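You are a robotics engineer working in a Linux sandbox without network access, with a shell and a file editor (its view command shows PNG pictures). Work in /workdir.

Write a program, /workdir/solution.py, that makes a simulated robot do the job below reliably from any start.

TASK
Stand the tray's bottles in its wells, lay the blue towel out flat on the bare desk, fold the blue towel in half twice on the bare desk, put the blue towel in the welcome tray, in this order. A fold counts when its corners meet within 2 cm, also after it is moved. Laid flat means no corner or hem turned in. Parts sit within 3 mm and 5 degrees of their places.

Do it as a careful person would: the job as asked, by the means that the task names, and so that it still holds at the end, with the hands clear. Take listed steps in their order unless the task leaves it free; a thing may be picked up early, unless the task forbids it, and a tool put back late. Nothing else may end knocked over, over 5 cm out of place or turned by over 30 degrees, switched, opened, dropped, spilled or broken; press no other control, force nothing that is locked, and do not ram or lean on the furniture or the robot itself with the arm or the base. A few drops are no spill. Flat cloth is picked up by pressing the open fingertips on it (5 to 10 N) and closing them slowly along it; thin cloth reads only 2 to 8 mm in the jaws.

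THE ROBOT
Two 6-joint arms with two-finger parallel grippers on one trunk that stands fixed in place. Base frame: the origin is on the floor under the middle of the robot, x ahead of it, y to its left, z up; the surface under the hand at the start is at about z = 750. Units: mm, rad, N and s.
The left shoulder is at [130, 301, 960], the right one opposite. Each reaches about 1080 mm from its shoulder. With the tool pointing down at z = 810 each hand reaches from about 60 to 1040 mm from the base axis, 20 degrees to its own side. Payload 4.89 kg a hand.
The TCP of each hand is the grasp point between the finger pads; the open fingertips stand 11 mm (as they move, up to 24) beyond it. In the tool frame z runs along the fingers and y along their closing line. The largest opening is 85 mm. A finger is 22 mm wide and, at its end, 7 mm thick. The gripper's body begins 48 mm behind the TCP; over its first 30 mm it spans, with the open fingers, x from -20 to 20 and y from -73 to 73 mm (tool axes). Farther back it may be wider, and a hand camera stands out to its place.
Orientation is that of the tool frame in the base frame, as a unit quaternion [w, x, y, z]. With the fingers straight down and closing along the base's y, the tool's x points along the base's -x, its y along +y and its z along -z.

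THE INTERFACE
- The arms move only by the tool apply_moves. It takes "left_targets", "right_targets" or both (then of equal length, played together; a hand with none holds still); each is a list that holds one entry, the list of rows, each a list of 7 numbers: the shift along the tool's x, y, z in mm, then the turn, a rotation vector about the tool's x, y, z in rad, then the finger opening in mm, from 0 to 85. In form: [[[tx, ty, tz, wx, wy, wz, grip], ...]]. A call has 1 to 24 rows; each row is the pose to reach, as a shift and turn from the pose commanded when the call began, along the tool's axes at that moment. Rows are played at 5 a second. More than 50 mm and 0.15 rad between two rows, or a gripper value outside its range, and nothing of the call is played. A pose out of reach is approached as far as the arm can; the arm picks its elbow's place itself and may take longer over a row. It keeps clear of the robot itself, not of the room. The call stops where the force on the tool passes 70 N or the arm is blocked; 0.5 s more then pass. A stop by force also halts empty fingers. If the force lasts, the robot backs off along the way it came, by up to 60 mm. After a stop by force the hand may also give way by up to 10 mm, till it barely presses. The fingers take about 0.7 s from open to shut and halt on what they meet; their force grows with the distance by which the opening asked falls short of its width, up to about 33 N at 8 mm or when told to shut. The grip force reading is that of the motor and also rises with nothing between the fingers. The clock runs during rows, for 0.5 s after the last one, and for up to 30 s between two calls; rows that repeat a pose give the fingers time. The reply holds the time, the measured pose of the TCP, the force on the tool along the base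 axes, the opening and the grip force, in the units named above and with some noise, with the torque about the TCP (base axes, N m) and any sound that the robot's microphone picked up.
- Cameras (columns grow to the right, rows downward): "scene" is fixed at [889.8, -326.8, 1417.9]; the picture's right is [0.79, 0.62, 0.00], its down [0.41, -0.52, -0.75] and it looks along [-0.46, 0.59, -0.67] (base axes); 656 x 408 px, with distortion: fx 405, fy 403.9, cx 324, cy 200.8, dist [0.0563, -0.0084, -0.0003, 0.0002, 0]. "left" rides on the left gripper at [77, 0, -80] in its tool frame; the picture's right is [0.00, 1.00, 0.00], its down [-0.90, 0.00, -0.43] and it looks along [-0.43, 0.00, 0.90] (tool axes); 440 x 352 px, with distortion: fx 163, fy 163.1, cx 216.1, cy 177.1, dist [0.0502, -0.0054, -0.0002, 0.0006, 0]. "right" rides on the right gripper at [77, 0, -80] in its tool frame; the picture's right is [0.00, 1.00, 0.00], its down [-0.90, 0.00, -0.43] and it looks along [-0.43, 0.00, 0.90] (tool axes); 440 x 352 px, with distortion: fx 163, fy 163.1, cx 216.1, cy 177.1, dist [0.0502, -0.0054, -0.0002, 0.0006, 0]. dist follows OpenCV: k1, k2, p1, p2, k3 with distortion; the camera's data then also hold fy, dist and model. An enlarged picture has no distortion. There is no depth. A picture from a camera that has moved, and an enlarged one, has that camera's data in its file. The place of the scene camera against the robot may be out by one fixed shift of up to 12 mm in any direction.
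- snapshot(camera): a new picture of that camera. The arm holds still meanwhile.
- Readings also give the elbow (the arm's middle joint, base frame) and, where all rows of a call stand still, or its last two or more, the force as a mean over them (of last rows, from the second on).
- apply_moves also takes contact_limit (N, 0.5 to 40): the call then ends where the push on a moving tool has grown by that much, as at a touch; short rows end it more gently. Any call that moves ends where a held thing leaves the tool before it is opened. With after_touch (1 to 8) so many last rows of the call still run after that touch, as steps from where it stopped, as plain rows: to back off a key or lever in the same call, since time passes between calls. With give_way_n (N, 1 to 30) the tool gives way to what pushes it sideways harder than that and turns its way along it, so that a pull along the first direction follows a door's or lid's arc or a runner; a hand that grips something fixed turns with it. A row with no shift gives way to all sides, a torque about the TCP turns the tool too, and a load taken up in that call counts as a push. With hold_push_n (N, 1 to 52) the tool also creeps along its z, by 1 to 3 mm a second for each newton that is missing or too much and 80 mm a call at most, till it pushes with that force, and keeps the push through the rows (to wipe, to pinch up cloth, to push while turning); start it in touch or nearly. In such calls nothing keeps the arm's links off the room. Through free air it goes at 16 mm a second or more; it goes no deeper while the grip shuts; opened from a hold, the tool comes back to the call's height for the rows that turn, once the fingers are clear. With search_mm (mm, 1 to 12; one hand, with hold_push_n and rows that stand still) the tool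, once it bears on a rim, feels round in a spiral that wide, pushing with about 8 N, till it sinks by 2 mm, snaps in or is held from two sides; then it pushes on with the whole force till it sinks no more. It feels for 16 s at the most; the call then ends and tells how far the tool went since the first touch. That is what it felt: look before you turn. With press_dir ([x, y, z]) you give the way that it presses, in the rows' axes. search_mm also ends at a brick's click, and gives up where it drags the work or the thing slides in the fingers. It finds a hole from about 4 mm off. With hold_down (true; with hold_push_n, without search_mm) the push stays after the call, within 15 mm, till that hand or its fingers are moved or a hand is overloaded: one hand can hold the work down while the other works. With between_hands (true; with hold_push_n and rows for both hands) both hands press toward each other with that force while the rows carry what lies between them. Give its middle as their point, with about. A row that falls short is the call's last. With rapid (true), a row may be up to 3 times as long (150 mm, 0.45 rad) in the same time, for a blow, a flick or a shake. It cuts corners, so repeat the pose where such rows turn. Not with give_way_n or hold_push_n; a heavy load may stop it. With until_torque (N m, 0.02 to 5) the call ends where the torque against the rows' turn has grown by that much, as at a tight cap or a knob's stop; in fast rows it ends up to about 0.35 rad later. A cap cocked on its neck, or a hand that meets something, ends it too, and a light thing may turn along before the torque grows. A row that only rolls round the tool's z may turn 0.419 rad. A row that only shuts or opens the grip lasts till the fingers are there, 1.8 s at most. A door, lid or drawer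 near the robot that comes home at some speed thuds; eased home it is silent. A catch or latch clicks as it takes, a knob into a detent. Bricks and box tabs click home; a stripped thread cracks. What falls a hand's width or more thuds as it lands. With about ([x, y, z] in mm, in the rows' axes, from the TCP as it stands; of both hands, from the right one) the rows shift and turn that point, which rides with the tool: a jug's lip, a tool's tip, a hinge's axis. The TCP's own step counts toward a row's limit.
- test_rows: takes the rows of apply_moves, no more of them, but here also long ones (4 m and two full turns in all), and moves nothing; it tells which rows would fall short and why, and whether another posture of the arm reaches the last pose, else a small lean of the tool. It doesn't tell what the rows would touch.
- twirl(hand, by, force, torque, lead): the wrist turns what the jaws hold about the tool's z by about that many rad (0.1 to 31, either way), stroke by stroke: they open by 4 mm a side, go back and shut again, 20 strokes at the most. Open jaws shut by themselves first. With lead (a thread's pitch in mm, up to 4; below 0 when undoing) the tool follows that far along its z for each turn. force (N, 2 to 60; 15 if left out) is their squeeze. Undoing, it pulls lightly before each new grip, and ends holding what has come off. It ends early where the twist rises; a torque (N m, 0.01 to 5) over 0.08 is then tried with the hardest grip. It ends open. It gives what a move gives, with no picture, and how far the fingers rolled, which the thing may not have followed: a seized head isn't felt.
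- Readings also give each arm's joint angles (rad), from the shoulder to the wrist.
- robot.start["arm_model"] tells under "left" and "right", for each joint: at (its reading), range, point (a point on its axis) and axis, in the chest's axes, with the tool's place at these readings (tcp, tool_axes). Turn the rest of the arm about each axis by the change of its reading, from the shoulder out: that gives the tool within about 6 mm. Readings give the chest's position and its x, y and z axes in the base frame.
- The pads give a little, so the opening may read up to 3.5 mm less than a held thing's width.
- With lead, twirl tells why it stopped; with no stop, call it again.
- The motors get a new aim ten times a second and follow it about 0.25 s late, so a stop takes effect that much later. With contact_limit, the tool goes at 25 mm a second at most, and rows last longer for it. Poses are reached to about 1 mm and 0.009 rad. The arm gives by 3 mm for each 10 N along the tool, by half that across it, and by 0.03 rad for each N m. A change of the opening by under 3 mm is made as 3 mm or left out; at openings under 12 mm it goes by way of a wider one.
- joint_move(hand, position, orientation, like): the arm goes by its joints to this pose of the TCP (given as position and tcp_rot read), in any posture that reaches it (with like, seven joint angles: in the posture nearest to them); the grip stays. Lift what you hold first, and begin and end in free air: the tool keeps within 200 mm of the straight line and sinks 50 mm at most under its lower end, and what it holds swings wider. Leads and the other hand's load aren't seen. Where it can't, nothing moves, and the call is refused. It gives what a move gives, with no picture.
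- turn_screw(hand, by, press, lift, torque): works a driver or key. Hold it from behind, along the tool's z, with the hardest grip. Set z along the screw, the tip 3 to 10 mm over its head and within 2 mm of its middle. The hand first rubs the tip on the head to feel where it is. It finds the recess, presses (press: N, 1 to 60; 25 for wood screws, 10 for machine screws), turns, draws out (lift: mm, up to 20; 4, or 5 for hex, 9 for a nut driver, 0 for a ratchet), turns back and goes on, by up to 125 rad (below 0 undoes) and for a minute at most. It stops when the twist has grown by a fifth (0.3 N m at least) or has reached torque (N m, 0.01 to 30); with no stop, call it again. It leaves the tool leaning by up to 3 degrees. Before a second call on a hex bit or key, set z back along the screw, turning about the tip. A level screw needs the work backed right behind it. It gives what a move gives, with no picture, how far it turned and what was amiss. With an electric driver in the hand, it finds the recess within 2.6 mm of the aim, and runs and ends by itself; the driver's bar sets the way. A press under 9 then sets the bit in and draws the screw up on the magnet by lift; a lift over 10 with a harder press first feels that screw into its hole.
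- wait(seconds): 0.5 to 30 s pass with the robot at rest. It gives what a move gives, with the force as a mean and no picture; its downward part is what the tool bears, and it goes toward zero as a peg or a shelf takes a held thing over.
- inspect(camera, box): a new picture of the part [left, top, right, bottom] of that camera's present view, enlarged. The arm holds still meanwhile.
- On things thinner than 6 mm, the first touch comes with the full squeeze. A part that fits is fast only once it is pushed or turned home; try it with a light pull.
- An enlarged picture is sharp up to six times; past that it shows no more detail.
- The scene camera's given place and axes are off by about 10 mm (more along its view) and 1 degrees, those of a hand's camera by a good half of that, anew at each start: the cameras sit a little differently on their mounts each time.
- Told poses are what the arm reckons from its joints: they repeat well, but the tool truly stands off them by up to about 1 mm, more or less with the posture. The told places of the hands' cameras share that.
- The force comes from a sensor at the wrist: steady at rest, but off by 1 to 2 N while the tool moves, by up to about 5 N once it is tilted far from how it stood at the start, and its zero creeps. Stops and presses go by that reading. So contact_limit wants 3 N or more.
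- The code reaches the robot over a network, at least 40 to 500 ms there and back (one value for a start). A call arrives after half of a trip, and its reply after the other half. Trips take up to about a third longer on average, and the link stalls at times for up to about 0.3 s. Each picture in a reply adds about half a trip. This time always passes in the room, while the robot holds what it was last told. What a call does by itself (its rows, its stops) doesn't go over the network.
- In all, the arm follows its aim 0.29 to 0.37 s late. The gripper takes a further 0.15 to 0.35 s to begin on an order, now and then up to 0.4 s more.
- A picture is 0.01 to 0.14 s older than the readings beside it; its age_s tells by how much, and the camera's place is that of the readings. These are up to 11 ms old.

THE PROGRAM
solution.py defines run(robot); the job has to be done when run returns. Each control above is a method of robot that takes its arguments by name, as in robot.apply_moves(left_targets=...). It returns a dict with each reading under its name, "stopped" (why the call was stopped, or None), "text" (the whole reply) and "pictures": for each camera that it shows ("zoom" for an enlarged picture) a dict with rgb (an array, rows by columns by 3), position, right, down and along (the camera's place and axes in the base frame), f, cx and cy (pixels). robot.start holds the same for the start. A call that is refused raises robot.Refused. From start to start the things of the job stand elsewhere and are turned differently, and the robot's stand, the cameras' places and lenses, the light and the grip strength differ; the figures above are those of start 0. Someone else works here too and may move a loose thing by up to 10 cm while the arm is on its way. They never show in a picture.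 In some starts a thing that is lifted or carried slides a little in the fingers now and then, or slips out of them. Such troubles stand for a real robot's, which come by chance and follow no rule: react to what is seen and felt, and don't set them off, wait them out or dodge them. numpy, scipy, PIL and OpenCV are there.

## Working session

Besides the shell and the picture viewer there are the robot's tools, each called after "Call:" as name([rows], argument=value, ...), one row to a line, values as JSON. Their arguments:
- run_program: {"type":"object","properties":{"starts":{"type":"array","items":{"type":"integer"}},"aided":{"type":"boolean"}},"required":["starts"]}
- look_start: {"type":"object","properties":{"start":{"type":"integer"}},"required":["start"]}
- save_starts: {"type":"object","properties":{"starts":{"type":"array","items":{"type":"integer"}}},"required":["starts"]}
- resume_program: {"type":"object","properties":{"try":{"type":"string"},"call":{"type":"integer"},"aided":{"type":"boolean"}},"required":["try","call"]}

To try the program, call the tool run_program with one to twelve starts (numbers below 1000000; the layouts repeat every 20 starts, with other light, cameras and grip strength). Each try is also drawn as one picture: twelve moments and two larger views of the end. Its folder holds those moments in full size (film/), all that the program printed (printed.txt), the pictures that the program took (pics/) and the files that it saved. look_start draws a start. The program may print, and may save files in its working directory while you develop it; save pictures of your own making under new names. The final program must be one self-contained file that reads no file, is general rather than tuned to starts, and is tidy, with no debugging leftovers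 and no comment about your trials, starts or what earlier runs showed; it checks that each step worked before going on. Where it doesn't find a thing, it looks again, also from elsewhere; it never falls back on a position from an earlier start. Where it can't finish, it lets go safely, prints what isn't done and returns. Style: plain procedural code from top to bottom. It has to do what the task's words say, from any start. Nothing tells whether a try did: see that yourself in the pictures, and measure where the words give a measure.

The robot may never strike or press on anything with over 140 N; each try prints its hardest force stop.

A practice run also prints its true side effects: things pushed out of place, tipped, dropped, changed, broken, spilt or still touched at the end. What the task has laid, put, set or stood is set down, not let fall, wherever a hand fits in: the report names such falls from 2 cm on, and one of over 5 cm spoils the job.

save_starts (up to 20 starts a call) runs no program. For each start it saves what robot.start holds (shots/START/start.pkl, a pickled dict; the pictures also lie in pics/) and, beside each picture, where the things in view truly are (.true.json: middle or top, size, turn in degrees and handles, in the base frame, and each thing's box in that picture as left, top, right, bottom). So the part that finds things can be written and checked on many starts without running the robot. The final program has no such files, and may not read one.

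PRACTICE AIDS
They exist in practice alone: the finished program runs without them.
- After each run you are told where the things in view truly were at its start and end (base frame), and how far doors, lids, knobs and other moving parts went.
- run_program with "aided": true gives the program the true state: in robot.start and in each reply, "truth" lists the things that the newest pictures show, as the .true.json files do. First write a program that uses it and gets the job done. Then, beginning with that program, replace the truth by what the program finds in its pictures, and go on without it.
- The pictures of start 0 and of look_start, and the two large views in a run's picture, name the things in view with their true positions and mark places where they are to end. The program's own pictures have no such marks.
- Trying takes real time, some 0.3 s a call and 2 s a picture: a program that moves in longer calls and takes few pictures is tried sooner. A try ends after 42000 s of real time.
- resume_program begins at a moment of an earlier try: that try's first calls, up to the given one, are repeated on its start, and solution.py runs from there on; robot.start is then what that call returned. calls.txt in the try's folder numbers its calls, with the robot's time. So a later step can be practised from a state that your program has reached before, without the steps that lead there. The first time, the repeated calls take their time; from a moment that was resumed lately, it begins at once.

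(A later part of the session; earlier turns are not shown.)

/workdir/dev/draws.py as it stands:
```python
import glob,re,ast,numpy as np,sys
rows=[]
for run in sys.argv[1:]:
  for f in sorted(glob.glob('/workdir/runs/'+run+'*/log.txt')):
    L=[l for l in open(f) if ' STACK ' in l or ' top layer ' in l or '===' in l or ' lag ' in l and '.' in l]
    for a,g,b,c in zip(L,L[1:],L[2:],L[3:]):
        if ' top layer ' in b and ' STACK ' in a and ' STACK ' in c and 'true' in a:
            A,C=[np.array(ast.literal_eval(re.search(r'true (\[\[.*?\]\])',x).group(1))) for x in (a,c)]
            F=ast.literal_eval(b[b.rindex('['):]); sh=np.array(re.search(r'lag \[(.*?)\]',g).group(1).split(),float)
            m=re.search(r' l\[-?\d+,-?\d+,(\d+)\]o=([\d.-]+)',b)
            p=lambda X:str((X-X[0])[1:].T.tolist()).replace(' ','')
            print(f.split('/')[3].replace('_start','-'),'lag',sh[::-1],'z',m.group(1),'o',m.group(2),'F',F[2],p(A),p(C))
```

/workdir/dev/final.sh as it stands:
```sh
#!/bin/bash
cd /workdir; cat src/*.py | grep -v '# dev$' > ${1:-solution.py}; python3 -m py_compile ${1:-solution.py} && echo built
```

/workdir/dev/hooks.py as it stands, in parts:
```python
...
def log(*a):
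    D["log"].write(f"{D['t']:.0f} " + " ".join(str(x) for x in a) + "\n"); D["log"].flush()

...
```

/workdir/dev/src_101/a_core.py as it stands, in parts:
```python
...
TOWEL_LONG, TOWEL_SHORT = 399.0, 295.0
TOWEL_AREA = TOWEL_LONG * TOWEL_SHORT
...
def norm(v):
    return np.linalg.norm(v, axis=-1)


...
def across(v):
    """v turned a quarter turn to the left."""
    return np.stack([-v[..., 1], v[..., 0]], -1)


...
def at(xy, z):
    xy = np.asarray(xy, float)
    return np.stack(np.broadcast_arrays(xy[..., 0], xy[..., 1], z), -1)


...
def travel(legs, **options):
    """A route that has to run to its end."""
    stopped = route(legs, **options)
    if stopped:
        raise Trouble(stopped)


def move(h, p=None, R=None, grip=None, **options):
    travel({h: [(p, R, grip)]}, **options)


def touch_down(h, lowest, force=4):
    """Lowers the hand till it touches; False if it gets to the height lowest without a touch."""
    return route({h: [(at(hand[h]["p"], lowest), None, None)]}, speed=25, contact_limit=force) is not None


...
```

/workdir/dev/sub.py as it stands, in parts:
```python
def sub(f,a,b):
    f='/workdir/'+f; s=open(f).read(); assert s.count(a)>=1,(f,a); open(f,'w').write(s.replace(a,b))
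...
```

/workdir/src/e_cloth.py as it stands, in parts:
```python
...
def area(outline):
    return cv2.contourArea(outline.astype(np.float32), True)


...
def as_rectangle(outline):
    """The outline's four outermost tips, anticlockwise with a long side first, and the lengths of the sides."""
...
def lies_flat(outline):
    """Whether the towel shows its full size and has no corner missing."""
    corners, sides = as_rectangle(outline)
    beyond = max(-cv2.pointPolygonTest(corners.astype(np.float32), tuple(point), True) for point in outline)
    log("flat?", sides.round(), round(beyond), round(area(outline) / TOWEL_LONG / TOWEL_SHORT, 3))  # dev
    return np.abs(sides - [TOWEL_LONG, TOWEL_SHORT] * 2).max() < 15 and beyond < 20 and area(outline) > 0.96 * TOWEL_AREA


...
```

```bash
cd /workdir && diff -u dev/src_101/g_fold.py src/g_fold.py; diff -u dev/src_097/g_fold.py dev/src_101/g_fold.py | head -150; python3 dev/draws.py 103 | head -70
```

```text
--- dev/src_101/g_fold.py	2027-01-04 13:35:40.801376885 +0000
+++ src/g_fold.py	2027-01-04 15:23:55.763651220 +0000
@@ -133,21 +133,29 @@
     return hem_corner(rays[np.minimum(first[:count] + 5, len(rays) - 1), np.arange(count)], way)
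 
 
-def draw_top_layer(corner, way, lag, deeper):
+def off_rim(point, way, R, width):
+    """This point, taken back against the way till the fingers clear the tray's rim."""
+    points = point - np.arange(16)[:, None] * way
+    return next((point for point in points if room_for_fingers(point, R, width)), points[-1])
+
+
+def draw_top_layer(corner, way, lag, floor, deeper):
     """Pinches the top layer's end beside this corner of it, draws it on by as much as it lags, and pats it down."""
-    shift = lag * min(1.15, 29 / norm(lag))
     R = down(heading(way) - np.pi / 2)
-    p = at(corner - 10 * way + 40 * across(way), DESK + 17.5 - deeper + tip_length(40))
+    p = at(off_rim(corner - 13 * way + 40 * across(way), way, R, 40), floor + 17.5 - deeper + tip_length(40))
     hover({"left": (p, R)}, 40)
     move("left", p, speed=60)
+    log("down", hands(), D["last"]["left_force"], ((p[:2] - corner) @ way).round())  # dev
     play({"left": [(q + (tip_length(opening) - tip_length(40)) * UP, R, opening) for q, _, opening in sweep_shut(p, R, 40, -1)]})
     log("top layer", hands(), D["last"]["left_force"])  # dev
-    p = hand["left"]["p"]
+    p, two_layers = hand["left"]["p"], hand["left"]["opening"] > 5.9
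+    shift = lag * min(0.7 if two_layers else 1.15, 29 / norm(lag))
     travel({"left": [(p + at(part * shift, z), None, None) for part, z in ((0, 25), (1, 25), (1, 4))]}, speed=60)
     move("left", grip=40, rest=3)
     pat = corner + shift - 14 * way + 18 * across(way)
-    travel({"left": [(p + at(shift + 20 * way, 20), None, None), (at(pat, 840), None, None), (at(pat, 815), None, 0)]}, speed=80, rest=3)
-    touch_down("left", DESK + 20, 12)
+    travel({"left": [(p + at(shift + 18 * way, 28), None, None), (at(pat, floor + 90), None, None), (at(pat, floor + 65), None, 0)]},
+           speed=80, rest=3)
+    touch_down("left", floor + 20, 12)
 
 
 def upright(p, way):
@@ -158,26 +166,24 @@
 
 def pat_corner(corner, way, floor):
     """Presses the tip of the top layer, which tends to stand up, onto the others."""
-    spot = at(corner, floor + 20 + tip_length(0))
-    R = upright(spot - 10 * UP, way)
-    while not room_for_fingers(spot[:2], R, 0) and norm(spot[:2] - corner) < 15:
-        spot = spot - at(way, 0)
-    hover({"left": (spot, R)}, 0)
-    move("left", spot + 15 * UP, speed=100)
+    R = upright(at(corner, floor + 10 + tip_length(0)), way)
+    p = at(off_rim(corner, way, R, 0), floor + 20 + tip_length(0))
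+    hover({"left": (p, R)}, 0)
+    move("left", p + 15 * UP, speed=100)
     touch_down("left", floor + 15, 14)
 
 
-def stroke_top_layer(corner, way, lag, deeper):
-    """Slides the top layer over the others; the more it lags, the firmer the stroke, to take the next layer along."""
-    shift = lag * min(1.3, 25 / norm(lag))
+def stroke_upper_layers(corner, way, lag):
+    """Slides the upper layers of the towel in the tray over the lower ones."""
+    shift = 24 * unit(lag)
     p = at(corner - 25 * way + 44 * across(way), TRAY_FLOOR + 15 + tip_length(50))
     R = upright(p + at(shift, 0), way)
     hover({"left": (p, R)}, 50)
     move("left", p + 25 * UP)
     touch_down("left", TRAY_FLOOR + 10, 3)
-    move("left", hand["left"]["p"] + np.interp(norm(lag), [18, 34], [1.6 - deeper, -1]) * UP, rest=2)
+    move("left", hand["left"]["p"] + np.interp(norm(lag), [24, 34], [0.6, -1]) * UP, rest=2)
     move("left", hand["left"]["p"] + at(shift, 0), speed=40, rest=2)
-    log("stroked", shift.round(), deeper, hands(), D["last"]["left_force"])  # dev
+    log("stroked", shift.round(), 0, hands(), D["last"]["left_force"])  # dev
 
 
 def layer_corners(outline, floor, thickness=26):
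@@ -195,8 +201,8 @@
     return corner, top, way
 
 
-def bring_corners_together(look, floor, shift_top_layer):
-    """Brings the lagging top layer up to the lowest layer's corner, which the layers between hide as they are pushed along."""
+def bring_corners_together(look, floor, deep_lag=np.inf):
+    """Brings the lagging top layer up to the lowest layer's corner; from a lag of deep_lag on, the next layer has to come along."""
     corners, last_gap, deeper = [], np.inf, 0.0
     for attempt in range(12):
         corner, top, way = layer_corners(look(), floor)
@@ -211,7 +217,10 @@
         if norm(lag) > last_gap - 3:
             deeper = min(deeper + 0.8, 1.6)
         last_gap = norm(lag)
-        shift_top_layer(top, way, lag, deeper)
+        if lag @ way > deep_lag:
+            stroke_upper_layers(top, way, lag)
+        else:
+            draw_top_layer(top, way, lag, floor, deeper)
     raise Trouble("the towel's corners do not meet")
 
 
@@ -222,8 +231,26 @@
     return outline
 
 
+def brush_down_curl():
+    """Brushes the upper half's near corner flat if it stands up, which shows as edges well inside the outline."""
+    for _ in range(4):
+        outline = folded_on_desk()
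+        way = fold_frame(outline, toward(np.pi / 2))[1]
+        corner = outline[np.argmax(outline @ (way + across(way)))]
+        patch = corner - np.arange(36, 90)[:, None, None] * way - np.arange(14, 70)[:, None] * across(way)
+        shade = np.log(sample(world["view"], channels(world["view"])[2], at(patch, world["level"])) + 8)
+        log("curl", np.percentile(gaussian_gradient_magnitude(shade, 1.5, mode="nearest"), 97).round(3))  # dev
+        if np.percentile(gaussian_gradient_magnitude(shade, 1.5, mode="nearest"), 97) < 0.07:
+            return
+        p = at(corner - 110 * way - 30 * across(way), DESK + 38 + tip_length(20))
+        hover({"left": (p, upright(p + at(110 * way, 0), way))}, 20)
+        travel({"left": [(p, None, None), (p + at(110 * way, 0), None, None)]}, speed=80)
+    raise Trouble("the upper half of the fold stays curled up")
+
+
 def even_out_on_desk():
-    bring_corners_together(folded_on_desk, DESK, draw_top_layer)
+    brush_down_curl()
+    bring_corners_together(folded_on_desk, DESK)
 
 
 def take_by_fold(fold, way):
@@ -246,15 +273,18 @@
     check_held(["left"])
 
 
+def bottles_in_way():
+    """Whether the wells are at the tray's left end, between its compartment and the bare desk."""
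+    return world["tray"]["axis"][1] < 0
+
+
 def put_in_tray():
     """Draws the towel by its fold over the tray's rim, and high over the bottles if they stand in its way."""
-    axis = world["tray"]["axis"]
-    inward = -axis * np.sign(axis[1])
-    over_bottles = inward @ axis > 0
-    heights = ([0, 15, 55, 290, 400], [41, 65, 135, 135, 40]) if over_bottles else ([0, 30, 290, 330], [41, 55, 55, 28])
+    inward = world["tray"]["axis"] * (1 if bottles_in_way() else -1)
+    heights = ([0, 15, 55, 290, 400], [41, 65, 135, 135, 40]) if bottles_in_way() else ([0, 30, 290, 330], [41, 55, 55, 28])
     middle, way, length = fold_frame(folded_on_desk(), inward)
     take_by_fold(middle + length / 2 * way, way)
-    end = compartment() + (65 if over_bottles else 63) * inward
+    end = compartment() + (65 if bottles_in_way() else 63) * inward
     steps = trail(fingertips("left")[:2], way, end, inward)[:-1] + [(end, inward)]
     draw_by_fold([(at(tip, DESK + np.interp((end - tip) @ inward, *heights)), way) for tip, way in steps])
     move("left", grip=28, rest=3)
@@ -274,5 +304,5 @@
 
 
 def even_out_in_tray():
-    bring_corners_together(folded_in_tray, TRAY_FLOOR, stroke_top_layer)
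+    bring_corners_together(folded_in_tray, TRAY_FLOOR, 33 if bottles_in_way() else 24)
     folded_in_tray()
--- dev/src_097/g_fold.py	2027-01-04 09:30:27.486680669 +0000
+++ dev/src_101/g_fold.py	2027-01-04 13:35:40.801376885 +0000
@@ -79,7 +79,7 @@
     dev_strip(outline)  # dev
     check_size(outline, TOWEL_LONG, TOWEL_SHORT / 2, 14, "the first fold is askew")
     corner, top, _ = layer_corners(outline, DESK, 12)
-    if norm(corner - top) > 11:
+    if norm(corner - top) > 7.5:
         raise Trouble("the corners of the first fold do not meet")
     return outline
 
@@ -135,7 +135,7 @@
 
 def draw_top_layer(corner, way, lag, deeper):
     """Pinches the top layer's end beside this corner of it, draws it on by as much as it lags, and pats it down."""
-    shift = lag * min(1, 25 / norm(lag))
+    shift = lag * min(1.15, 29 / norm(lag))
     R = down(heading(way) - np.pi / 2)
     p = at(corner - 10 * way + 40 * across(way), DESK + 17.5 - deeper + tip_length(40))
     hover({"left": (p, R)}, 40)
@@ -158,14 +158,13 @@
 
 def pat_corner(corner, way, floor):
     """Presses the tip of the top layer, which tends to stand up, onto the others."""
-    spots = [at(corner + out * (0.7 * way - across(way)), floor + 20 + tip_length(0)) for out in (0, 5)]
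-    R = upright(spots[-1] - 10 * UP, way)
-    hover({"left": (spots[0], R)}, 0)
-    for spot in spots:
-        while not room_for_fingers(spot[:2], R, 0) and norm(spot[:2] - corner) < 15:
-            spot = spot - at(way, 0)
-        travel({"left": [rise("left", spot[2] + 15), (spot + 15 * UP, None, None)]}, speed=100)
-        touch_down("left", floor + 15, 14)
+    spot = at(corner, floor + 20 + tip_length(0))
+    R = upright(spot - 10 * UP, way)
+    while not room_for_fingers(spot[:2], R, 0) and norm(spot[:2] - corner) < 15:
+        spot = spot - at(way, 0)
+    hover({"left": (spot, R)}, 0)
+    move("left", spot + 15 * UP, speed=100)
+    touch_down("left", floor + 15, 14)
 
 
 def stroke_top_layer(corner, way, lag, deeper):
@@ -197,12 +196,17 @@
 
 
 def bring_corners_together(look, floor, shift_top_layer):
-    """Brings the top layer up to the corner of the others: it runs round the outside of the fold, and so lags behind."""
-    last_gap, deeper = np.inf, 0.0
-    for attempt in range(14):
+    """Brings the lagging top layer up to the lowest layer's corner, which the layers between hide as they are pushed along."""
+    corners, last_gap, deeper = [], np.inf, 0.0
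+    for attempt in range(12):
         corner, top, way = layer_corners(look(), floor)
-        lag = corner + way + 3 * across(way) - top
-        if norm(lag) < np.interp(attempt, [4, 10], [8, 16]):
+        corners.append(corner)
+        lowest = corners[np.argmin(corners @ way)]
+        if norm(corner - lowest) > 17:
+            break
+        lag = lowest + 4 * way + 4.5 * across(way) - top
+        log("lag", lag.round(), (corner - lowest).round())  # dev
+        if norm(lag) < np.interp(attempt, [2, 8], [9, 15]):
             return pat_corner(top, way, floor)
         if norm(lag) > last_gap - 3:
             deeper = min(deeper + 0.8, 1.6)
103-522 lag [23. -1.] z 792 o 4.9 F 1.7 [[-3,-1,-16],[-6,-4,2]] [[-5,-2,0],[-5,-4,0]]
103-522 lag [17. -1.] z 798 o 9.5 F 0.6 [[0,-8,-16],[-4,-1,-2]] [[0,2,-5],[-4,4,-1]]
103-524 lag [16. -0.] z 792 o 5.0 F 3.4 [[-1,1,-13],[-5,-4,-1]] [[-1,1,-2],[-6,-6,-3]]
103-524 lag [10. -1.] z 798 o 5.0 F 4.8 [[9,-3,-9],[-3,0,0]] [[8,-2,-5],[-2,2,0]]
103-526 lag [23. -4.] z 792 o 3.6 F 3.8 [[-2,-1,-22],[-9,-3,-8]] [[-3,0,-3],[-9,-4,-3]]
103-526 lag [ 17. -10.] z 798 o 4.8 F 2.3 [[-4,-3,-23],[-8,-4,-11]] [[-7,-6,-8],[-9,-5,-1]]
103-527 lag [ 18. -12.] z 798 o 9.4 F 1.5 [[0,-6,-19],[-3,-9,-8]] [[1,-6,-13],[-4,-9,-2]]
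103-527 lag [12. -5.] z 799 o 8.0 F 3.8 [[1,-6,-13],[-4,-9,-2]] [[-1,3,-10],[-4,-3,-2]]
103-527 lag [ 9. -5.] z 797 o 11.2 F 1.9 [[-1,3,-10],[-4,-3,-2]] [[0,4,-9],[-4,-2,-3]]
103-528 lag [16. -1.] z 792 o 5.2 F 3.2 [[-1,2,-14],[-4,-4,-1]] [[-2,15,-5],[-5,-9,-23]]
103-528 lag [ -3. -18.] z 792 o 6.4 F 2.5 [[-2,15,-5],[-5,-9,-23]] [[-2,-4,11],[-7,-17,0]]
103-530 lag [22. -3.] z 792 o 3.8 F 2.0 [[1,-4,-18],[-8,-12,-7]] [[1,-3,-2],[-8,-12,-8]]
103-530 lag [16. -3.] z 798 o 3.8 F 3.1 [[5,-8,-13],[-5,-6,-5]] [[4,-7,-6],[-5,-8,-2]]
103-532 lag [22.  4.] z 792 o 4.5 F 1.6 [[-2,-4,-18],[-6,-4,4]] [[-2,-3,-6],[-6,-4,-5]]
103-532 lag [ 7. -5.] z 794 o 5.6 F 3.6 [[-2,-3,-6],[-6,-4,-5]] [[-1,9,-2],[-6,3,0]]
103-532 lag [14. -2.] z 797 o 5.1 F 2.0 [[0,-2,-14],[-5,2,-1]] [[0,-5,-8],[-5,2,1]]
103-535 lag [20.  7.] z 791 o 4.7 F 2.0 [[0,3,-17],[-11,-10,1]] [[-2,2,-9],[-11,-11,-13]]
103-535 lag [10. -6.] z 792 o 4.7 F 0.8 [[-2,2,-9],[-11,-11,-13]] [[0,4,-6],[-11,-11,-7]]
103-535 lag [10. -1.] z 798 o 4.7 F 1.1 [[8,1,-11],[-10,-7,-6]] [[8,1,-5],[-10,-7,-5]]
103-537 lag [14.  2.] z 794 o 12.2 F 4.8 [[-17,1,-8],[54,2,5]] [[-18,1,-3],[59,3,5]]
103-537 lag [13. -8.] z 798 o 7.9 F 2.9 [[7,16,-1],[-44,-49,-46]] [[-12,-7,-10],[51,9,6]]
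103-537 lag [10. -5.] z 798 o 6.8 F 2.2 [[-12,-7,-10],[51,9,6]] [[-12,-6,-10],[54,9,5]]
103-537 lag [ 9. -5.] z 796 o 7.9 F 2.7 [[-12,-6,-10],[54,9,5]] [[1,-1,-5],[-48,-46,-49]]
103-538 lag [19.  8.] z 793 o 3.0 F 2.7 [[-3,-4,-21],[-10,-16,-2]] [[-2,-3,-8],[-11,-17,-15]]
103-538 lag [17. -5.] z 798 o 5.3 F 2.5 [[12,5,-12],[-6,-4,-9]] [[-13,-9,-11],[7,1,2]]
103-557 lag [26. -7.] z 792 o 5.1 F 1.3 [[-3,-3,-20],[-5,-7,-3]] [[-2,-2,-3],[-5,-6,5]]
103-557 lag [32. -7.] z 798 o 3.5 F 2.9 [[7,-11,-26],[-4,-1,-3]] [[7,-16,-11],[-3,-1,4]]
103-557 lag [17. -1.] z 798 o 5.1 F 4.6 [[7,-16,-11],[-3,-1,4]] [[7,1,-6],[-3,-1,2]]
103-557 lag [12. -2.] z 798 o 6.4 F 2.4 [[7,1,-6],[-3,-1,2]] [[7,8,2],[-3,-2,-1]]
103-558 lag [26.  6.] z 792 o 4.9 F 1.8 [[-4,-6,-25],[-9,-12,1]] [[-4,-6,-10],[-11,-13,-10]]
103-558 lag [ 9. -4.] z 791 o 7.2 F 0.7 [[-4,-6,-10],[-11,-13,-10]] [[-4,-4,-13],[-12,-9,-9]]
103-558 lag [ 8. -5.] z 791 o 6.1 F 1.4 [[-4,-4,-13],[-12,-9,-9]] [[-4,-3,-13],[-12,1,-10]]
103-558 lag [ 9. -6.] z 790 o 6.1 F 1.5 [[-4,-3,-13],[-12,1,-10]] [[-3,-4,-13],[-11,3,-11]]
103-558 lag [ 8. -8.] z 790 o 5.5 F 1.3 [[-3,-4,-13],[-11,3,-11]] [[-4,2,-9],[-10,6,-4]]
103-558 lag [22. -3.] z 798 o 8.1 F 2.4 [[4,4,-19],[-10,-4,-7]] [[2,11,-7],[-10,4,-6]]
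103-558 lag [ 9. -2.] z 797 o 8.4 F 2.3 [[2,11,-7],[-10,4,-6]] [[3,12,-6],[-10,9,-9]]
103-558 lag [ 8. -6.] z 797 o 8.1 F 1.2 [[3,12,-6],[-10,9,-9]] [[3,14,-3],[-10,8,-7]]
```

```bash
cd /workdir && cat dev/notch.py; sed -n 1,80p src/a_core.py
```

```text
import sys; sys.path.insert(0,'/workdir/dev')
from lib import *
R=[]
for f in sorted(glob.glob('/workdir/runs/09[1-9]*/log.txt')+glob.glob('/workdir/runs/10*/log.txt')+glob.glob('/workdir/runs/07[0-9]*/log.txt')):
    L=open(f).read().split('\n')
    for i,l in enumerate(L):
        m=re.search(r'=== first_fold (\d+)',l)
        if not m: continue
        p=f[:-7]+'%03d_l.pkl'%int(m.group(1))
        if not os.path.exists(p): continue
        pic,tr,hd,w=load(p)
        t=[x for x in tr or [] if x['name']=='blue towel']
        if not t: continue
        o=towel_outline(pic,754)
        if o is None: continue
        hull=cv2.convexHull(o.astype(np.float32))
        notch=max(cv2.pointPolygonTest(hull,tuple(q),True) for q in o)
        a,b=np.roll(o,20,0),np.roll(o,-20,0); u=(b-a)/norm(b-a)[:,None]
        kink=((o-a)*across(u)).sum(1).max()
        nx=next((x for x in L[i:] if ' FOLD1 ' in x),'')
        R.append((round(kink,1),round(notch,1),f.split('/')[3],m.group(1),round(t[0]['top_z']),int(np.array(t[0]['own_corners'])[:,2].max()),t[0]['lies_open'],nx[nx.find('top-b')+10:]))
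R.sort(reverse=True); print(len(R))
for r in R[:22]: print(*r)
print('--- high'); 
for r in sorted(R,key=lambda r:-r[4])[:20]: print(*r)
"""Stands the bottles in the tray's wells, lays the towel flat, folds it twice and puts it in the tray.

Lengths are in mm and angles in rad, in the base frame. All seeing is done with the hand cameras.
"""
from itertools import combinations, product

import cv2
import numpy as np
from scipy.ndimage import gaussian_filter1d, gaussian_gradient_magnitude, map_coordinates, maximum_filter1d, median_filter
from scipy.optimize import least_squares
from scipy.spatial.transform import Rotation

# The robot
HANDS = ("left", "right")
SIDE = {"left": 1, "right": -1}
ARM_BASE = {"left": np.array([60.0, 420.0]), "right": np.array([60.0, -420.0])}
PARKING = {"left": np.array([470.0, 620.0, 1080.0]), "right": np.array([400.0, -600.0, 1060.0])}
SHOULDER_Z, UPPER_ARM, FOREARM, ARM_RADIUS = 960.0, 425.0, 392.0, 56.0
CAMERA = np.array([77.0, 0.0, -80.0])
HAND_BALLS = np.array([[0, 0, -60, 26], [0, 42, -40, 22], [0, -42, -40, 22], [0, 0, -105, 42], [0, 0, -160, 44],
                       [0, 0, -230, 62], [*CAMERA, 28]], float)  # x, y, z in the tool frame, and radius

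# The things
DESK = 750.0
DESK_DEPTH = 450.0
BOX_DEPTH, BOX_FROM_WALL, BOX_TOP = 292.0, (715.0, 1055.0), 905.0  # the room that is kept free for the white box
CLEAR = 945.0  # a height at which a hand passes over everything on the desk
TRAY_FLOOR, TRAY_RIM = 756.0, 778.0
WELL_MOUTH = 776.5
TRAY_HALF = np.array([165.0, 105.0])
TRAY_COLOUR = np.array([1.32, 1.0, 0.69])
WELLS_FROM_MIDDLE, WELL_PITCH, WELL_RADIUS = 132.0, 63.5, 16.0
COMPARTMENT_FROM_MIDDLE, COMPARTMENT_HALF = 33.0, np.array([124.0, 97.0])
BOTTLE_HEIGHT, BOTTLE_WIDTH, CAP_LEVEL = 84.0, 30.0, 831.0
BOTTLE_GRIP = 43.0  # the height of the TCP over the foot of a held bottle
TOWEL_LONG, TOWEL_SHORT = 399.0, 295.0
TOWEL_AREA = TOWEL_LONG * TOWEL_SHORT
PINCH_WIDTH = 36.0
FOLD_LEAN = 0.87  # how far the hand leans to get a finger under a fold
CREEP = 2.0  # how far off its middle the towel is pinched, as the upper half of a fold comes out longer
PATIENCE = 4000.0  # s; after that the towel is not spread anew

UP = np.array([0.0, 0.0, 1.0])

hand = {h: {"fix": np.zeros(6), "gains": np.ones(3)} for h in HANDS}  # the latest readings, and the camera's corrections
world = {}                                                            # the robot, and what has been seen of the room


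class Trouble(Exception):
    """A step did not work."""


class Moved(Trouble):
    """A thing is no longer where it was seen."""


# ---------------------------------------------------------------- geometry

def unit(v):
    return np.asarray(v, float) / np.linalg.norm(v)


def norm(v):
    return np.linalg.norm(v, axis=-1)


def heading(v):
    return np.arctan2(v[1], v[0])


def toward(angle):
    return np.array([np.cos(angle), np.sin(angle)])


def across(v):
    """v turned a quarter turn to the left."""
    return np.stack([-v[..., 1], v[..., 0]], -1)


def wrap(angle, period=2 * np.pi):
```

```bash
cd /workdir && cat dev/draws.py; grep -n "def dev_stack" -A22 dev/*.py | head -60; python3 dev/draws.py 100 | head -40; python3 dev/draws.py 099 | head -40
```

```text
import glob,re,ast,numpy as np,sys
rows=[]
for run in sys.argv[1:]:
  for f in sorted(glob.glob('/workdir/runs/'+run+'*/log.txt')):
    L=[l for l in open(f) if ' STACK ' in l or ' top layer ' in l or '===' in l or ' lag ' in l and '.' in l]
    for a,g,b,c in zip(L,L[1:],L[2:],L[3:]):
        if ' top layer ' in b and ' STACK ' in a and ' STACK ' in c and 'true' in a:
            A,C=[np.array(ast.literal_eval(re.search(r'true (\[\[.*?\]\])',x).group(1))) for x in (a,c)]
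            F=ast.literal_eval(b[b.rindex('['):]); sh=np.array(re.search(r'lag \[(.*?)\]',g).group(1).split(),float)
            m=re.search(r' l\[-?\d+,-?\d+,(\d+)\]o=([\d.-]+)',b)
            p=lambda X:str((X-X[0])[1:].T.tolist()).replace(' ','')
            print(f.split('/')[3].replace('_start','-'),'lag',sh[::-1],'z',m.group(1),'o',m.group(2),'F',F[2],p(A),p(C))
dev/folds.py:14:def dev_stack(base, top, way, floor):
dev/folds.py-15-    A = np.c_[way, across(way)]
dev/folds.py-16-    out = ""
dev/folds.py-17-    if truth("blue towel"):
dev/folds.py-18-        c = np.array(truth("blue towel")[0]["own_corners"]); c = c[np.argsort(c[:, 2])]
dev/folds.py-19-        out = f"true {((c[:, :2] - base) @ A).round().astype(int).tolist()} z {(c[:, 2] - floor).round().astype(int).tolist()} XY {norm(c[:, None, :2] - c[:, :2]).max():.0f} 3D {norm(c[:, None] - c).max():.0f}"
dev/folds.py-20-    log("STACK", ((top - base) @ A).round().astype(int).tolist(), out)
dev/folds.py-21-
dev/folds.py-22-def dev_begin(robot):
dev/folds.py-23-    globals()["PATIENCE"] = P.get("patience", PATIENCE)
dev/folds.py-24-    D["impatience"] = P.get("impatience", 0)
dev/folds.py-25-    if not P.get("pkl"):
dev/folds.py-26-        return 0
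dev/folds.py-27-    p = np.array(robot.start["left_position"]); q = np.array(robot.start["right_position"])
dev/folds.py-28-    def d(f):
dev/folds.py-29-        hd = pickle.load(open(f, "rb"))[2]
dev/folds.py-30-        return norm(hd["left"]["p"] - p) + norm(hd["right"]["p"] - q)
dev/folds.py-31-    pic, tr, hd, w = pickle.load(open(min(["/workdir/runs/" + f for f in P["pkl"].split()], key=d), "rb"))
dev/folds.py-32-    world.update(w)
dev/folds.py-33-    for h in HANDS:
dev/folds.py-34-        hand[h]["grip"] = 85 if hand[h]["opening"] > 20 else 0
dev/folds.py-35-        hand[h]["fix"] = hd[h]["fix"]
dev/folds.py-36-        hand[h]["gains"] = hd[h].get("gains", np.ones(3))
100-440 lag [18.  3.] z 792 o 4.1 F 2.1 [[-1,1,-15],[-7,-5,0]] [[0,2,-2],[-6,-5,-5]]
100-442 lag [23.  9.] z 792 o 4.8 F 1.6 [[-6,-6,-22],[-7,1,7]] [[-6,-6,-10],[-6,2,-4]]
100-443 lag [20.  1.] z 792 o 3.6 F 2.7 [[-1,-3,-17],[-6,-4,3]] [[0,-1,-4],[-6,-4,-4]]
100-444 lag [19. -0.] z 792 o 3.6 F 2.1 [[-2,-1,-16],[-4,-3,3]] [[-1,0,-3],[-5,-3,-1]]
100-448 lag [20.  2.] z 792 o 3.6 F 2.2 [[-2,-2,-15],[-4,-2,6]] [[-1,0,-1],[-4,-2,1]]
100-451 lag [18.  1.] z 792 o 5.2 F 2.0 [[0,-1,-16],[-5,-5,1]] [[0,-1,-5],[-5,-5,-4]]
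100-452 lag [21.  4.] z 792 o 4.8 F 1.3 [[1,0,-16],[-7,-5,1]] [[1,0,-2],[-7,-5,-6]]
100-455 lag [19.  2.] z 792 o 4.4 F 2.6 [[-1,-3,-14],[-4,-3,3]] [[-2,-3,-4],[-5,-4,-4]]
100-477 lag [21. -3.] z 792 o 4.4 F 2.4 [[0,0,-20],[-5,-9,-3]] [[0,-1,-3],[-5,-9,-1]]
100-478 lag [27. -2.] z 792 o 3.7 F 3.0 [[-5,-8,-28],[-13,-16,-9]] [[-5,-8,-6],[-11,-16,-5]]
099-421 lag [22.  3.] z 792 o 3.2 F 1.3 [[-4,-9,-24],[-8,-10,-2]] [[-3,-9,-10],[-8,-10,-7]]
099-421 lag [ 9. -4.] z 793 o 4.3 F 3.1 [[-3,-9,-10],[-8,-10,-7]] [[-4,-2,-11],[-9,-6,-6]]
099-421 lag [ 9. -1.] z 791 o 6.0 F 2.1 [[-4,-2,-11],[-9,-6,-6]] [[-4,2,-5],[-8,-2,-5]]
099-422 lag [25.  3.] z 792 o 5.1 F 2.2 [[-3,-10,-23],[-5,-5,3]] [[-4,-9,-7],[-6,-7,-5]]
099-425 lag [26. -4.] z 792 o 4.3 F 1.8 [[-4,-1,-19],[-3,-1,2]] [[-4,0,-1],[-3,-3,2]]
099-427 lag [ 28. -10.] z 791 o 4.1 F 2.1 [[-7,-35,-12],[-14,-17,-12]] [[-7,-11,-17],[-15,-12,-7]]
099-427 lag [11.  1.] z 792 o 5.2 F 1.2 [[-7,-11,-17],[-15,-12,-7]] [[-6,-4,-14],[-15,-11,-11]]
099-429 lag [24. -6.] z 792 o 3.8 F 1.9 [[-2,-1,-18],[-5,-5,0]] [[-2,-2,3],[-5,-6,1]]
099-430 lag [21.  6.] z 792 o 4.4 F 0.9 [[-4,-4,-20],[-7,-2,6]] [[-3,-3,-6],[-6,-2,-5]]
099-433 lag [25.  6.] z 792 o 3.2 F 3.3 [[-4,-2,-24],[-8,-5,3]] [[-5,-2,-4],[-9,-6,-6]]
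099-437 lag [19. -4.] z 791 o 5.0 F 1.4 [[-3,-5,-21],[-8,-6,-6]] [[-4,-4,-9],[-8,-6,-4]]
099-437 lag [24. -7.] z 792 o 3.6 F 2.3 [[-2,0,-18],[-6,-8,-3]] [[-1,0,4],[-7,-8,6]]
099-437 lag [-7.  8.] z 792 o 4.0 F 2.6 [[-1,0,4],[-7,-8,6]] [[-1,1,-5],[-7,-8,-6]]
099-438 lag [24. -1.] z 792 o 3.2 F 2.9 [[-4,-6,-26],[-12,-15,-8]] [[-4,-6,-6],[-12,-16,-8]]
099-439 lag [8. 4.] z 792 o 4.2 F 0.8 [[2,11,-4],[-5,5,5]] [[2,10,-1],[-5,9,3]]
099-457 lag [30. -6.] z 793 o 3.6 F 3.4 [[-4,-5,-25],[-7,-5,-1]] [[-4,-4,-2],[-6,-4,3]]
099-458 lag [20.  4.] z 792 o 4.8 F 3.3 [[-2,-4,-17],[-9,-8,0]] [[-2,-3,-4],[-8,-8,-8]]
```

```bash
cd /workdir && cat dev/sub.py && python3 - <<'E'
import sys; sys.path.insert(0,'dev')
from sub import *
sub('src/e_cloth.py','''    """Whether the towel shows its full size and has no corner missing."""
    corners, sides = as_rectangle(outline)
    beyond = max(-cv2.pointPolygonTest(corners.astype(np.float32), tuple(point), True) for point in outline)
    log("flat?", sides.round(), round(beyond), round(area(outline) / TOWEL_LONG / TOWEL_SHORT, 3))  # dev
    return np.abs(sides - [TOWEL_LONG, TOWEL_SHORT] * 2).max() < 15 and beyond < 20 and area(outline) > 0.96 * TOWEL_AREA
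''','''    """Whether the towel shows its full size, with no corner missing and no pleat that notches a hem."""
    corners, sides = as_rectangle(outline)
    beyond = max(-cv2.pointPolygonTest(corners.astype(np.float32), tuple(point), True) for point in outline)
    before, after = np.roll(outline, 20, 0), np.roll(outline, -20, 0)
    notch = (((outline - before) * across(after - before)).sum(1) / norm(after - before)).max()
    log("flat?", sides.round(), round(beyond), round(notch, 1), round(area(outline) / TOWEL_LONG / TOWEL_SHORT, 3))  # dev
    full_size = np.abs(sides - [TOWEL_LONG, TOWEL_SHORT] * 2).max() < 15 and area(outline) > 0.96 * TOWEL_AREA
    return full_size and beyond < 20 and notch < 5.5
''')
sub('src/g_fold.py','corner - 13 * way + 40','corner - 10 * way + 40')
sub('src/g_fold.py','''    travel({"left": [(p + at(shift + 18 * way, 28), None, None), (at(pat, floor + 90), None, None), (at(pat, floor + 65), None, 0)]},
           speed=80, rest=3)
    touch_down("left", floor + 20, 12)
''','''    travel({"left": [(p + at(shift + 18 * way, 28), None, None), (at(pat, floor + 90), None, None)]}, speed=80)
    move("left", grip=0, rest=2)
    move("left", at(pat, floor + 65), speed=60)
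    touch_down("left", floor + 20, 12)
''')
sub('src/g_fold.py','np.interp(attempt, [2, 8], [9, 15])','np.interp(attempt, [0, 4], [10, 15])')
sub('src/g_fold.py','if norm(lag) > last_gap - 3:','if norm(lag) > max(last_gap - 3, 15):')
E
sed -n 80,260p src/a_core.py; cat src/f_flat.py
```

```text
def sub(f,a,b):
    f='/workdir/'+f; s=open(f).read(); assert s.count(a)>=1,(f,a); open(f,'w').write(s.replace(a,b))
def swap(f,start,end,new):
    f='/workdir/'+f; s=open(f).read(); a=s.index(start); b=s.index(end,a+1) if end else len(s); open(f,'w').write(s[:a]+new+s[b:])
def redef(f,new):
    import re
    name=re.match(r'def (\w+)\(',new).group(1)
    f='/workdir/src/'+f; s=open(f).read(); a=s.index('def '+name+'(')
    m=re.search(r'\n\n\n',s[a:]); b=a+m.start()+1 if m else len(s)
    open(f,'w').write(s[:a]+new+s[b:])
def wrap(angle, period=2 * np.pi):
    return (angle + period / 2) % period - period / 2


def at(xy, z):
    xy = np.asarray(xy, float)
    return np.stack(np.broadcast_arrays(xy[..., 0], xy[..., 1], z), -1)


def turned(rotation_vector):
    return Rotation.from_rotvec(rotation_vector).as_matrix()


def down(yaw=0.0, lean=0.0, lean_to=np.pi):
    """The tool pointing down, its jaws closing along y turned by yaw, its tip leaning toward the heading lean_to."""
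    return turned(at(-lean * across(toward(lean_to)), 0)) @ turned(yaw * UP) @ np.diag([-1.0, 1.0, -1.0])


def turn_between(first, last):
    """The rotation vector, in the tool's axes, between two orientations, by the way round that the wrist's stop leaves open."""
    turn = Rotation.from_matrix(first.T @ last).as_rotvec()
    yaws = [heading(-R[:2, 0] - across(R[:2, 1])) for R in (first, last)]
    return turn - 2 * np.pi * unit(turn) if abs(yaws[1] - yaws[0]) > 3 and turn[2] * (yaws[1] - yaws[0]) > 0 else turn


def tip_length(opening):
    """How far the fingertips stand beyond the TCP."""
    return np.interp(opening, [0, 20, 45, 65, 85], [24, 24, 22, 18, 11])


def arm_points(h, p, R):
    """Points along the forearm and the wrist at this pose; None unless the arm gets there with its joints off their stops."""
    base = at(ARM_BASE[h], SHOULDER_Z)
    wrist = p - 242 * R[:, 2] - base
    if norm(wrist[:2]) < 180:
        return None
    plane = toward(heading(wrist) + SIDE[h] * np.arcsin(133 / norm(wrist[:2])))
    link = unit(np.cross(R[:, 2], at(across(plane), 0)))
    joint = wrist - 100 * link
    end = at(plane * (joint[:2] @ plane), joint[2])
    if not 150 < norm(end) < 806 or abs(np.arctan2(link @ R[:, 1], -link @ R[:, 0])) > 2.85:
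        return None
    pitch = np.arctan2(end[2], end[:2] @ plane) + np.arccos((UPPER_ARM ** 2 + end @ end - FOREARM ** 2) / (2 * UPPER_ARM * norm(end)))
    elbow = UPPER_ARM * at(np.cos(pitch) * plane, np.sin(pitch))
    return base + np.r_[np.linspace(elbow, end, 12), [(end + joint) / 2, joint]]


def reaches(h, p, R):
    return arm_points(h, p, R) is not None


def tray_axes():
    return np.c_[world["tray"]["axis"], across(world["tray"]["axis"])]


def compartment():
    return world["tray"]["middle"] + COMPARTMENT_FROM_MIDDLE * world["tray"]["axis"]


def hand_balls(p, R):
    return p + HAND_BALLS[:, :3] @ R.T


def fits(h, p, R, bottles=()):
    """Whether the arm gets to this pose, and keeps off the desk, the wall, the white box, the tray and the bottles."""
    arm = arm_points(h, p, R)
    if arm is None:
        return False
    c, radius = np.r_[hand_balls(p, R), arm], np.r_[HAND_BALLS[:, 3], np.full(len(arm), ARM_RADIUS)] + 4
    tray = world["tray"]
    local = (c[:, :2] - tray["middle"]) @ tray_axes()
    from_wall = world["wall"] - c[:, 1]
    beside_box = np.maximum(BOX_FROM_WALL[0] - from_wall, from_wall - BOX_FROM_WALL[1])
    gaps = [c[:, 2] - DESK, from_wall,
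            norm(np.maximum(np.c_[np.abs(local) - TRAY_HALF, c[:, 2] - TRAY_RIM], 0)),
            norm(np.maximum(np.c_[world["front"] + BOX_DEPTH - c[:, 0], beside_box, c[:, 2] - BOX_TOP], 0))]
    for bottle in (*tray["wells"], *bottles):
        gaps.append(norm(np.maximum(np.c_[norm(c[:, :2] - bottle) - 14, c[:, 2] - TRAY_FLOOR - BOTTLE_HEIGHT], 0)))
    return bool(np.all(np.array(gaps) > radius))


# ---------------------------------------------------------------- moving

def read(reply):
    for h in HANDS:
        if h + "_position" in reply:
            w, x, y, z = reply[h + "_tcp_rot"]
            hand[h].update(p=np.array(reply[h + "_position"], float), R=Rotation.from_quat([x, y, z, w]).as_matrix(),
                           opening=reply[h + "_opening"])
    world["time"] = reply.get("t", world.get("time"))
    dev_read(reply)  # dev
    return reply


def arrived(goals):
    """Whether the hands are at these points; one that lags is given a moment more."""
    if any(norm(hand[h]["p"] - goal) > 4 for h, goal in goals.items()):
        log("lag", [round(norm(hand[h]["p"] - goal)) for h, goal in goals.items()])  # dev
        read(world["robot"].wait(seconds=0.6))
    return all(norm(hand[h]["p"] - goal) < 10 for h, goal in goals.items())


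def play(paths, **options):
    """Plays (position, orientation, grip) rows for one hand or both; tells why they were stopped, or None."""
    for first in range(0, len(next(iter(paths.values()))), 24):
        targets = {}
        for h, path in paths.items():
            p0, R0 = hand[h]["p"], hand[h]["R"]
            rows = [[*R0.T @ (p - p0), *Rotation.from_matrix(R0.T @ R).as_rotvec(), grip] for p, R, grip in path[first:first + 24]]
            targets[h + "_targets"] = [np.array(rows).tolist()]
            hand[h]["grip"] = rows[-1][6]
        try:
            stopped = read(world["robot"].apply_moves(**targets, **options))["stopped"]
        except world["robot"].Refused as refusal:
            raise Trouble(f"a move was refused: {refusal}")
        if stopped:
            return stopped
        if not options and not arrived({h: path[:first + 24][-1][0] for h, path in paths.items()}):
            log("SHORT", hands(), D["last"]["text"][:500].replace("\n", " | "))  # dev
            return "a hand fell short"
    return None


def route(legs, speed=240.0, rest=0, **options):
    """Moves through (position, orientation, grip) waypoints, where None keeps what was before; tells why it stopped."""
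    paths = {h: [(hand[h]["p"], hand[h]["R"], hand[h]["grip"])] for h in legs}
    for waypoints in zip(*legs.values()):
        steps = {}
        for h, (p, R, grip) in zip(legs, waypoints):
            p0, R0, grip0 = paths[h][-1]
            steps[h] = (np.zeros(3) if p is None else p - p0,
                        np.zeros(3) if R is None else turn_between(R0, R),
                        grip0 if grip is None else grip)
        count = int(np.ceil(max(max(5 * norm(shift) / speed, norm(turn) / 0.135, 1) for shift, turn, _ in steps.values())))
        for h, (shift, turn, grip) in steps.items():
            p0, R0, _ = paths[h][-1]
            paths[h] += [(p0 + shift * i / count, R0 @ turned(turn * i / count), grip) for i in range(1, count + 1)]
    return play({h: path[1:] + path[-1:] * rest for h, path in paths.items()}, **options)


def travel(legs, **options):
    """A route that has to run to its end."""
    stopped = route(legs, **options)
    if stopped:
        raise Trouble(stopped)


def move(h, p=None, R=None, grip=None, **options):
    travel({h: [(p, R, grip)]}, **options)


def touch_down(h, lowest, force=4):
    """Lowers the hand till it touches; False if it gets to the height lowest without a touch."""
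    return route({h: [(at(hand[h]["p"], lowest), None, None)]}, speed=25, contact_limit=force) is not None


def above(h, p, R, z):
    """The point over this pose at the height z or higher, drawn in as far as the arm's reach asks."""
    p = at(p, max(z, p[2]))
    for _ in range(12):
        if not reaches(h, p, R) and norm(p[:2] - ARM_BASE[h]) > 600:
            p = p - at(10 * unit(p[:2] - ARM_BASE[h]), 0)
    return p


def rise(h, z):
    """The waypoint straight over the hand."""
    return above(h, hand[h]["p"], hand[h]["R"], z), None, None


def park(h):
    if norm(hand[h]["p"] - PARKING[h]) > 20:
        travel({h: [rise(h, CLEAR), (PARKING[h], down(), 85)]})


def make_way(h):
    """Takes the other hand, which is empty, out of this one's way."""
    park("left" if h == "right" else "right")


# ---------------------------------------------------------------- laying the towel flat

def edge_from(outline, corner, step, all_tips):
    """The hem that leaves this corner: its end, whether that is a tip, and whether the outline follows it all the way."""
    indices = (corner["index"] + step * np.arange(len(outline) // 2)) % len(outline)
    run, farthest = outline[indices] - outline[indices[0]], corner["point"]
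    by_index = {tip["index"]: tip for tip in all_tips}
    for k in np.flatnonzero((norm(run) > 195) & (norm(run) < TOWEL_LONG + 15)):
        inward = step * run[:k] @ across(unit(run[k]))
        straight = np.abs(inward).max() < 0.06 * norm(run[k])
        tip = by_index.get(indices[k])
        if tip and norm(run[k]) > 220:
            shows = straight or tip["square"] and inward.min() > -40 and inward.max() < 70
            if shows or unit(run[k]) @ unit(run[30]) > 0.97:
                return tip["point"], True, shows
        if straight:
            farthest = outline[indices[k]]
    return farthest, False, True


def hem_hold(worth, a, b, whole):
    """A hold by the ends of the stretch of hem that runs anticlockwise from a to b."""
    along = unit(b - a)
    points = np.maximum([a + 15 * along, b - 15 * along] + 24 * across(along), [world["front"] + 25, -np.inf])
    return {"worth": worth - 0.35 * ((a + b)[0] - 2 * world["front"]), "tips": (a, b), "points": points, "whole": whole}


def tip_hold(outline, a, b, bonus=0):
    """A hold by any two tips of the outline."""
    points = a + 26 * inward_at(outline, a), b + 26 * inward_at(outline, b)
    return {"worth": bonus + norm(a - b) - 0.7 * ((a + b)[0] - 2 * world["front"]), "tips": (a, b), "points": points, "whole": False}


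def corner_holds(outline, corner, all_tips):
    """The holds by the two hems that leave this corner; a long hem is worth most."""
    edges = {step: edge_from(outline, corner, step, all_tips) for step in (1, -1)}
    for step, (end, is_tip, shows) in edges.items():
        length, other = norm(end - corner["point"]), norm(edges[-step][0] - corner["point"])
        whole = is_tip and shows
        is_long = length > TOWEL_SHORT + 20 or not whole and all(edges[-step][1:]) and abs(other - TOWEL_SHORT) < 25
        is_short = whole and abs(length - TOWEL_SHORT) < 25 or other > TOWEL_SHORT + 20
        bonus = 500 + 100 * whole if is_long else 150 if is_short else 300
        if not shows:
            yield tip_hold(outline, corner["point"], end, bonus)
        elif length > 0:
            yield hem_hold(length + bonus, *(corner["point"], end)[::step], whole and length > TOWEL_LONG - 25)


def holds(outline, places=None):
    """The best ways to hold the towel: by a long hem, another hem, the tips that were dragged to these places, or tips far apart."""
    all_tips, shown = tips(outline), area(outline) / TOWEL_AREA
    found = [tip_hold(outline, a, b) for a, b in combinations([tip["point"] for tip in all_tips], 2) if 200 < norm(a - b) < 440]
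    found += [hold for tip in all_tips if tip["square"] and shown > 0.36 for hold in corner_holds(outline, tip, all_tips)]
    corners, sides = as_rectangle(outline)
    found += [hem_hold(950, corners[i], corners[i + 1], True) for i in (0, 2) if shown > 0.8 and abs(sides[i] - TOWEL_LONG) < 25]
    if shown < 0.58 and np.abs(sides[::2] - TOWEL_LONG).max() < 25:
        found.append(hem_hold(1300, *far_corners(outline), True))
    if places is not None:
        points = [(tip["point"], 0) for tip in all_tips] + [(point, 45) for point in outline[::4]]
        found.append(tip_hold(outline, *(min(points, key=lambda p: norm(p[0] - place) + p[1])[0] for place in places), 300))
    best = []
    for hold in sorted(found, key=lambda hold: -hold["worth"]):
        overhangs = all(tip[0] < world["front"] + 8 for tip in hold["tips"])
        usable = hold["worth"] > -50 and not overhangs and norm(np.subtract(*hold["points"])) > LEAST_SPAN
        if usable and len(best) < 6 and all(norm(sum(hold["tips"]) - sum(other["tips"])) > 15 for other in best):
            hold["poses"] = pair_poses(*hold["points"], 1.3)
            if not hold["poses"]:
                moved, _, end = drag_for(hold)
                hold["worth"] -= max(hold["worth"], 200) * (0.25 + norm(end - moved) / 800)
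            best.append(hold)
    return sorted(best, key=lambda hold: -hold["worth"])


def drag_for(hold):
    """Which tip of this hold has to be dragged before its hand can pinch it, which one stays, and where the drag ends."""
    (right, point), (left, _) = sorted(zip(hold["tips"], hold["points"]), key=lambda pair: pair[1] @ toward(1.15))
    if point[1] < world["tray_end"] + 130 and pinch_poses("right", point, -1.3, 0.8):
        return left, right, np.maximum(point + [0, np.clip(0.9 * norm(left - right), 270, 330)], on_desk(110, 0))
    return right, left, on_desk(np.clip(point[0] - world["front"], 80, 140), 55)


def hang_taut():
    """Lifts the pinched towel clear of the desk and draws it taut between the hands."""
    lift(HANDS, 900)
    right, left = fingertips("right")[:2], fingertips("left")[:2]
    span, angle = norm(left - right), heading(left - right)
    base = on_desk(90, 42)
    paths = {h: [] for h in HANDS}
    for part in (1 / 3, 2 / 3, 1):
        paths["right"].append(at(right + part * (base - right), 876 + 190 * part))
        paths["left"].append(paths["right"][-1] + at(span * toward(angle + part * (np.pi / 2 - angle)), 0))
    carry(paths, speed=150, rest=2)
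    room = min(base[1] + 430, world["wall"] - 90) - hand["left"]["p"][1]
    if abs(span + 30 - TOWEL_LONG) > 11 and route({"left": [(hand["left"]["p"] + [0, room, 0], None, None)]}, speed=20, contact_limit=3):
        move("left", hand["left"]["p"] - [0, 4, 0], rest=2)
    log("taut", round(span), hands(), towel_truth())  # dev
    check_held(HANDS)


def draw_over_edge():
    """Lowers the hanging towel before the desk's edge and draws it onto the desk, which brings its free corners to the front."""
    sides = {h: fingertips(h)[1] - world["tray_end"] for h in HANDS}
    last = deepest(285, sides["right"], 770)
    for stage in (((-33, 1066), (-33, 810)), ((last - 75, 800), (last, 770))):
        carry({h: [at(on_desk(depth, sides[h]), z) for depth, z in stage] for h in HANDS})
    let_go(HANDS, 40, toward(0))


def lay_toward_robot():
    """Lays the towel down that hangs from a long hem, that hem nearest."""
    sides = {h: fingertips(h)[1] - world["tray_end"] for h in HANDS}
    hang, last = TOWEL_SHORT - 40, 62
    drag = deepest(380, sides["right"], DESK + hang + 20) - last - hang
    lay_down({h: on_desk(last, sides[h]) for h in HANDS}, hang, drag)
    let_go(HANDS, 75, np.zeros(2))


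def pinch_near(outline, point):
    """Pinches the towel's border with the left hand, as near to this point as the hand gets."""
    for tip in sorted(outline[::4], key=lambda p: norm(p - point)):
        inward = inward_at(outline, tip)
        poses = pinch_poses("left", tip + 26 * inward, wrap(heading(inward) - np.pi / 2 - 0.5, np.pi) + 0.5, 0.8)
        if poses:
            return pinch({"left": poses[0][1:]})
    raise Trouble("the towel lies out of reach")


def bring_within_reach(outline, hold):
    """Drags one tip of this hold to where its hand can pinch it; gives where both tips should be then."""
    moved, kept, end = drag_for(hold)
    log("drag", rel([moved, end]))  # dev
    pinch_near(outline, moved)
    start = fingertips("left")[:2]
    travel({"left": [(at(start, 835), None, None), (at(end, 835), None, None), (at(end, 795), None, None)]}, speed=100)
    let_go(["left"], 60, unit(end - start))
    return kept, end + 25 * unit(end - kept)


def draw_out(outline):
    """Hangs the towel from its farthest tip and lays it down in a line along the desk."""
    log("draw out")  # dev
    pinch_near(outline, outline[np.argmax(norm(outline - outline.mean(0)))])
    lift(["left"], 1000)
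    carry({"left": [at(fingertips("left"), 1200), at(on_desk(150, 70), 1200)]}, 0, rest=3)
    carry({"left": [at(on_desk(150, 70), 1110), at(on_desk(150, 220), 1010), at(on_desk(150, 430), 775)]}, 0)
    let_go(["left"], 50, toward(np.pi / 2))


def lay_out_flat():
    """Spreads the towel again and again till it lies flat, its long sides along the desk; gives the poses for the first fold."""
    best, stalls, drags, failures, toward_robot = 0, 0, 0, 0, False
    for _ in range(36):
        outline = survey()
        dev_round(outline)  # dev
        poses, shown = midline_poses(outline), area(outline) / TOWEL_AREA
        if poses:
            return poses
        if world["time"] > PATIENCE:
            break
        if not drags:
            stalls = 0 if shown > 1.03 * best else stalls + (0.6 if shown > 0.9 else 1)
            best, places = max(best, shown), None
        choices = [hold for hold in holds(outline, places) if hold["poses"] or drags < 2]
        choices = choices if drags else choices[max(int(stalls) - 3, 0) + failures // 2:]
        try:
            if not choices or stalls > 5:
                best, drags, toward_robot = 0, 0, False
                draw_out(outline)
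            elif choices[0]["poses"]:
                log("spread", choices[0]["whole"], round(choices[0]["worth"]), rel(choices[0]["points"]), "stalls", stalls)  # dev
                pinch(choices[0]["poses"])
                hang_taut()
                drags, toward_robot = 0, choices[0]["whole"] and not toward_robot
                if toward_robot:
                    lay_toward_robot()
                else:
                    draw_over_edge()
            else:
                places = bring_within_reach(outline, choices[0])
                drags += 1
            failures = 0
        except Trouble as trouble:
            print("Setback:", trouble)
            log("trouble", trouble, hands())  # dev
            put_towel_down()
            best, drags, failures = 0, 0, failures + 1
    raise Trouble("the towel does not lie flat")
```

```bash
cd /workdir && dev/final.sh && python3 dev/lint.py solution.py | head -20; grep -n "dev_\|log(\"\|truth\|# dev\|open(" solution.py | head; wc solution.py; cp solution.py dev/solution_104.py; rm -rf dev/src_104; cp -r src dev/src_104
```

```text
built
unused local p0 play
unused local R0 play
unused local rest route
unused local wood colour_gains
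unused local fixes misfit
unused local way towel_outline
unused local contour inward_at
unused local along as_rectangle
unused local width hover
unused local z hover
unused local yaw carry
unused local z lift
unused local hang lay_down
unused local drag lay_down
unused local width let_go
unused local way let_go
unused local off_tray put_towel_down
unused local end put_towel_down
unused local all_tips corner_holds
unused local corners holds
 1451  9181 68509 solution.py
```

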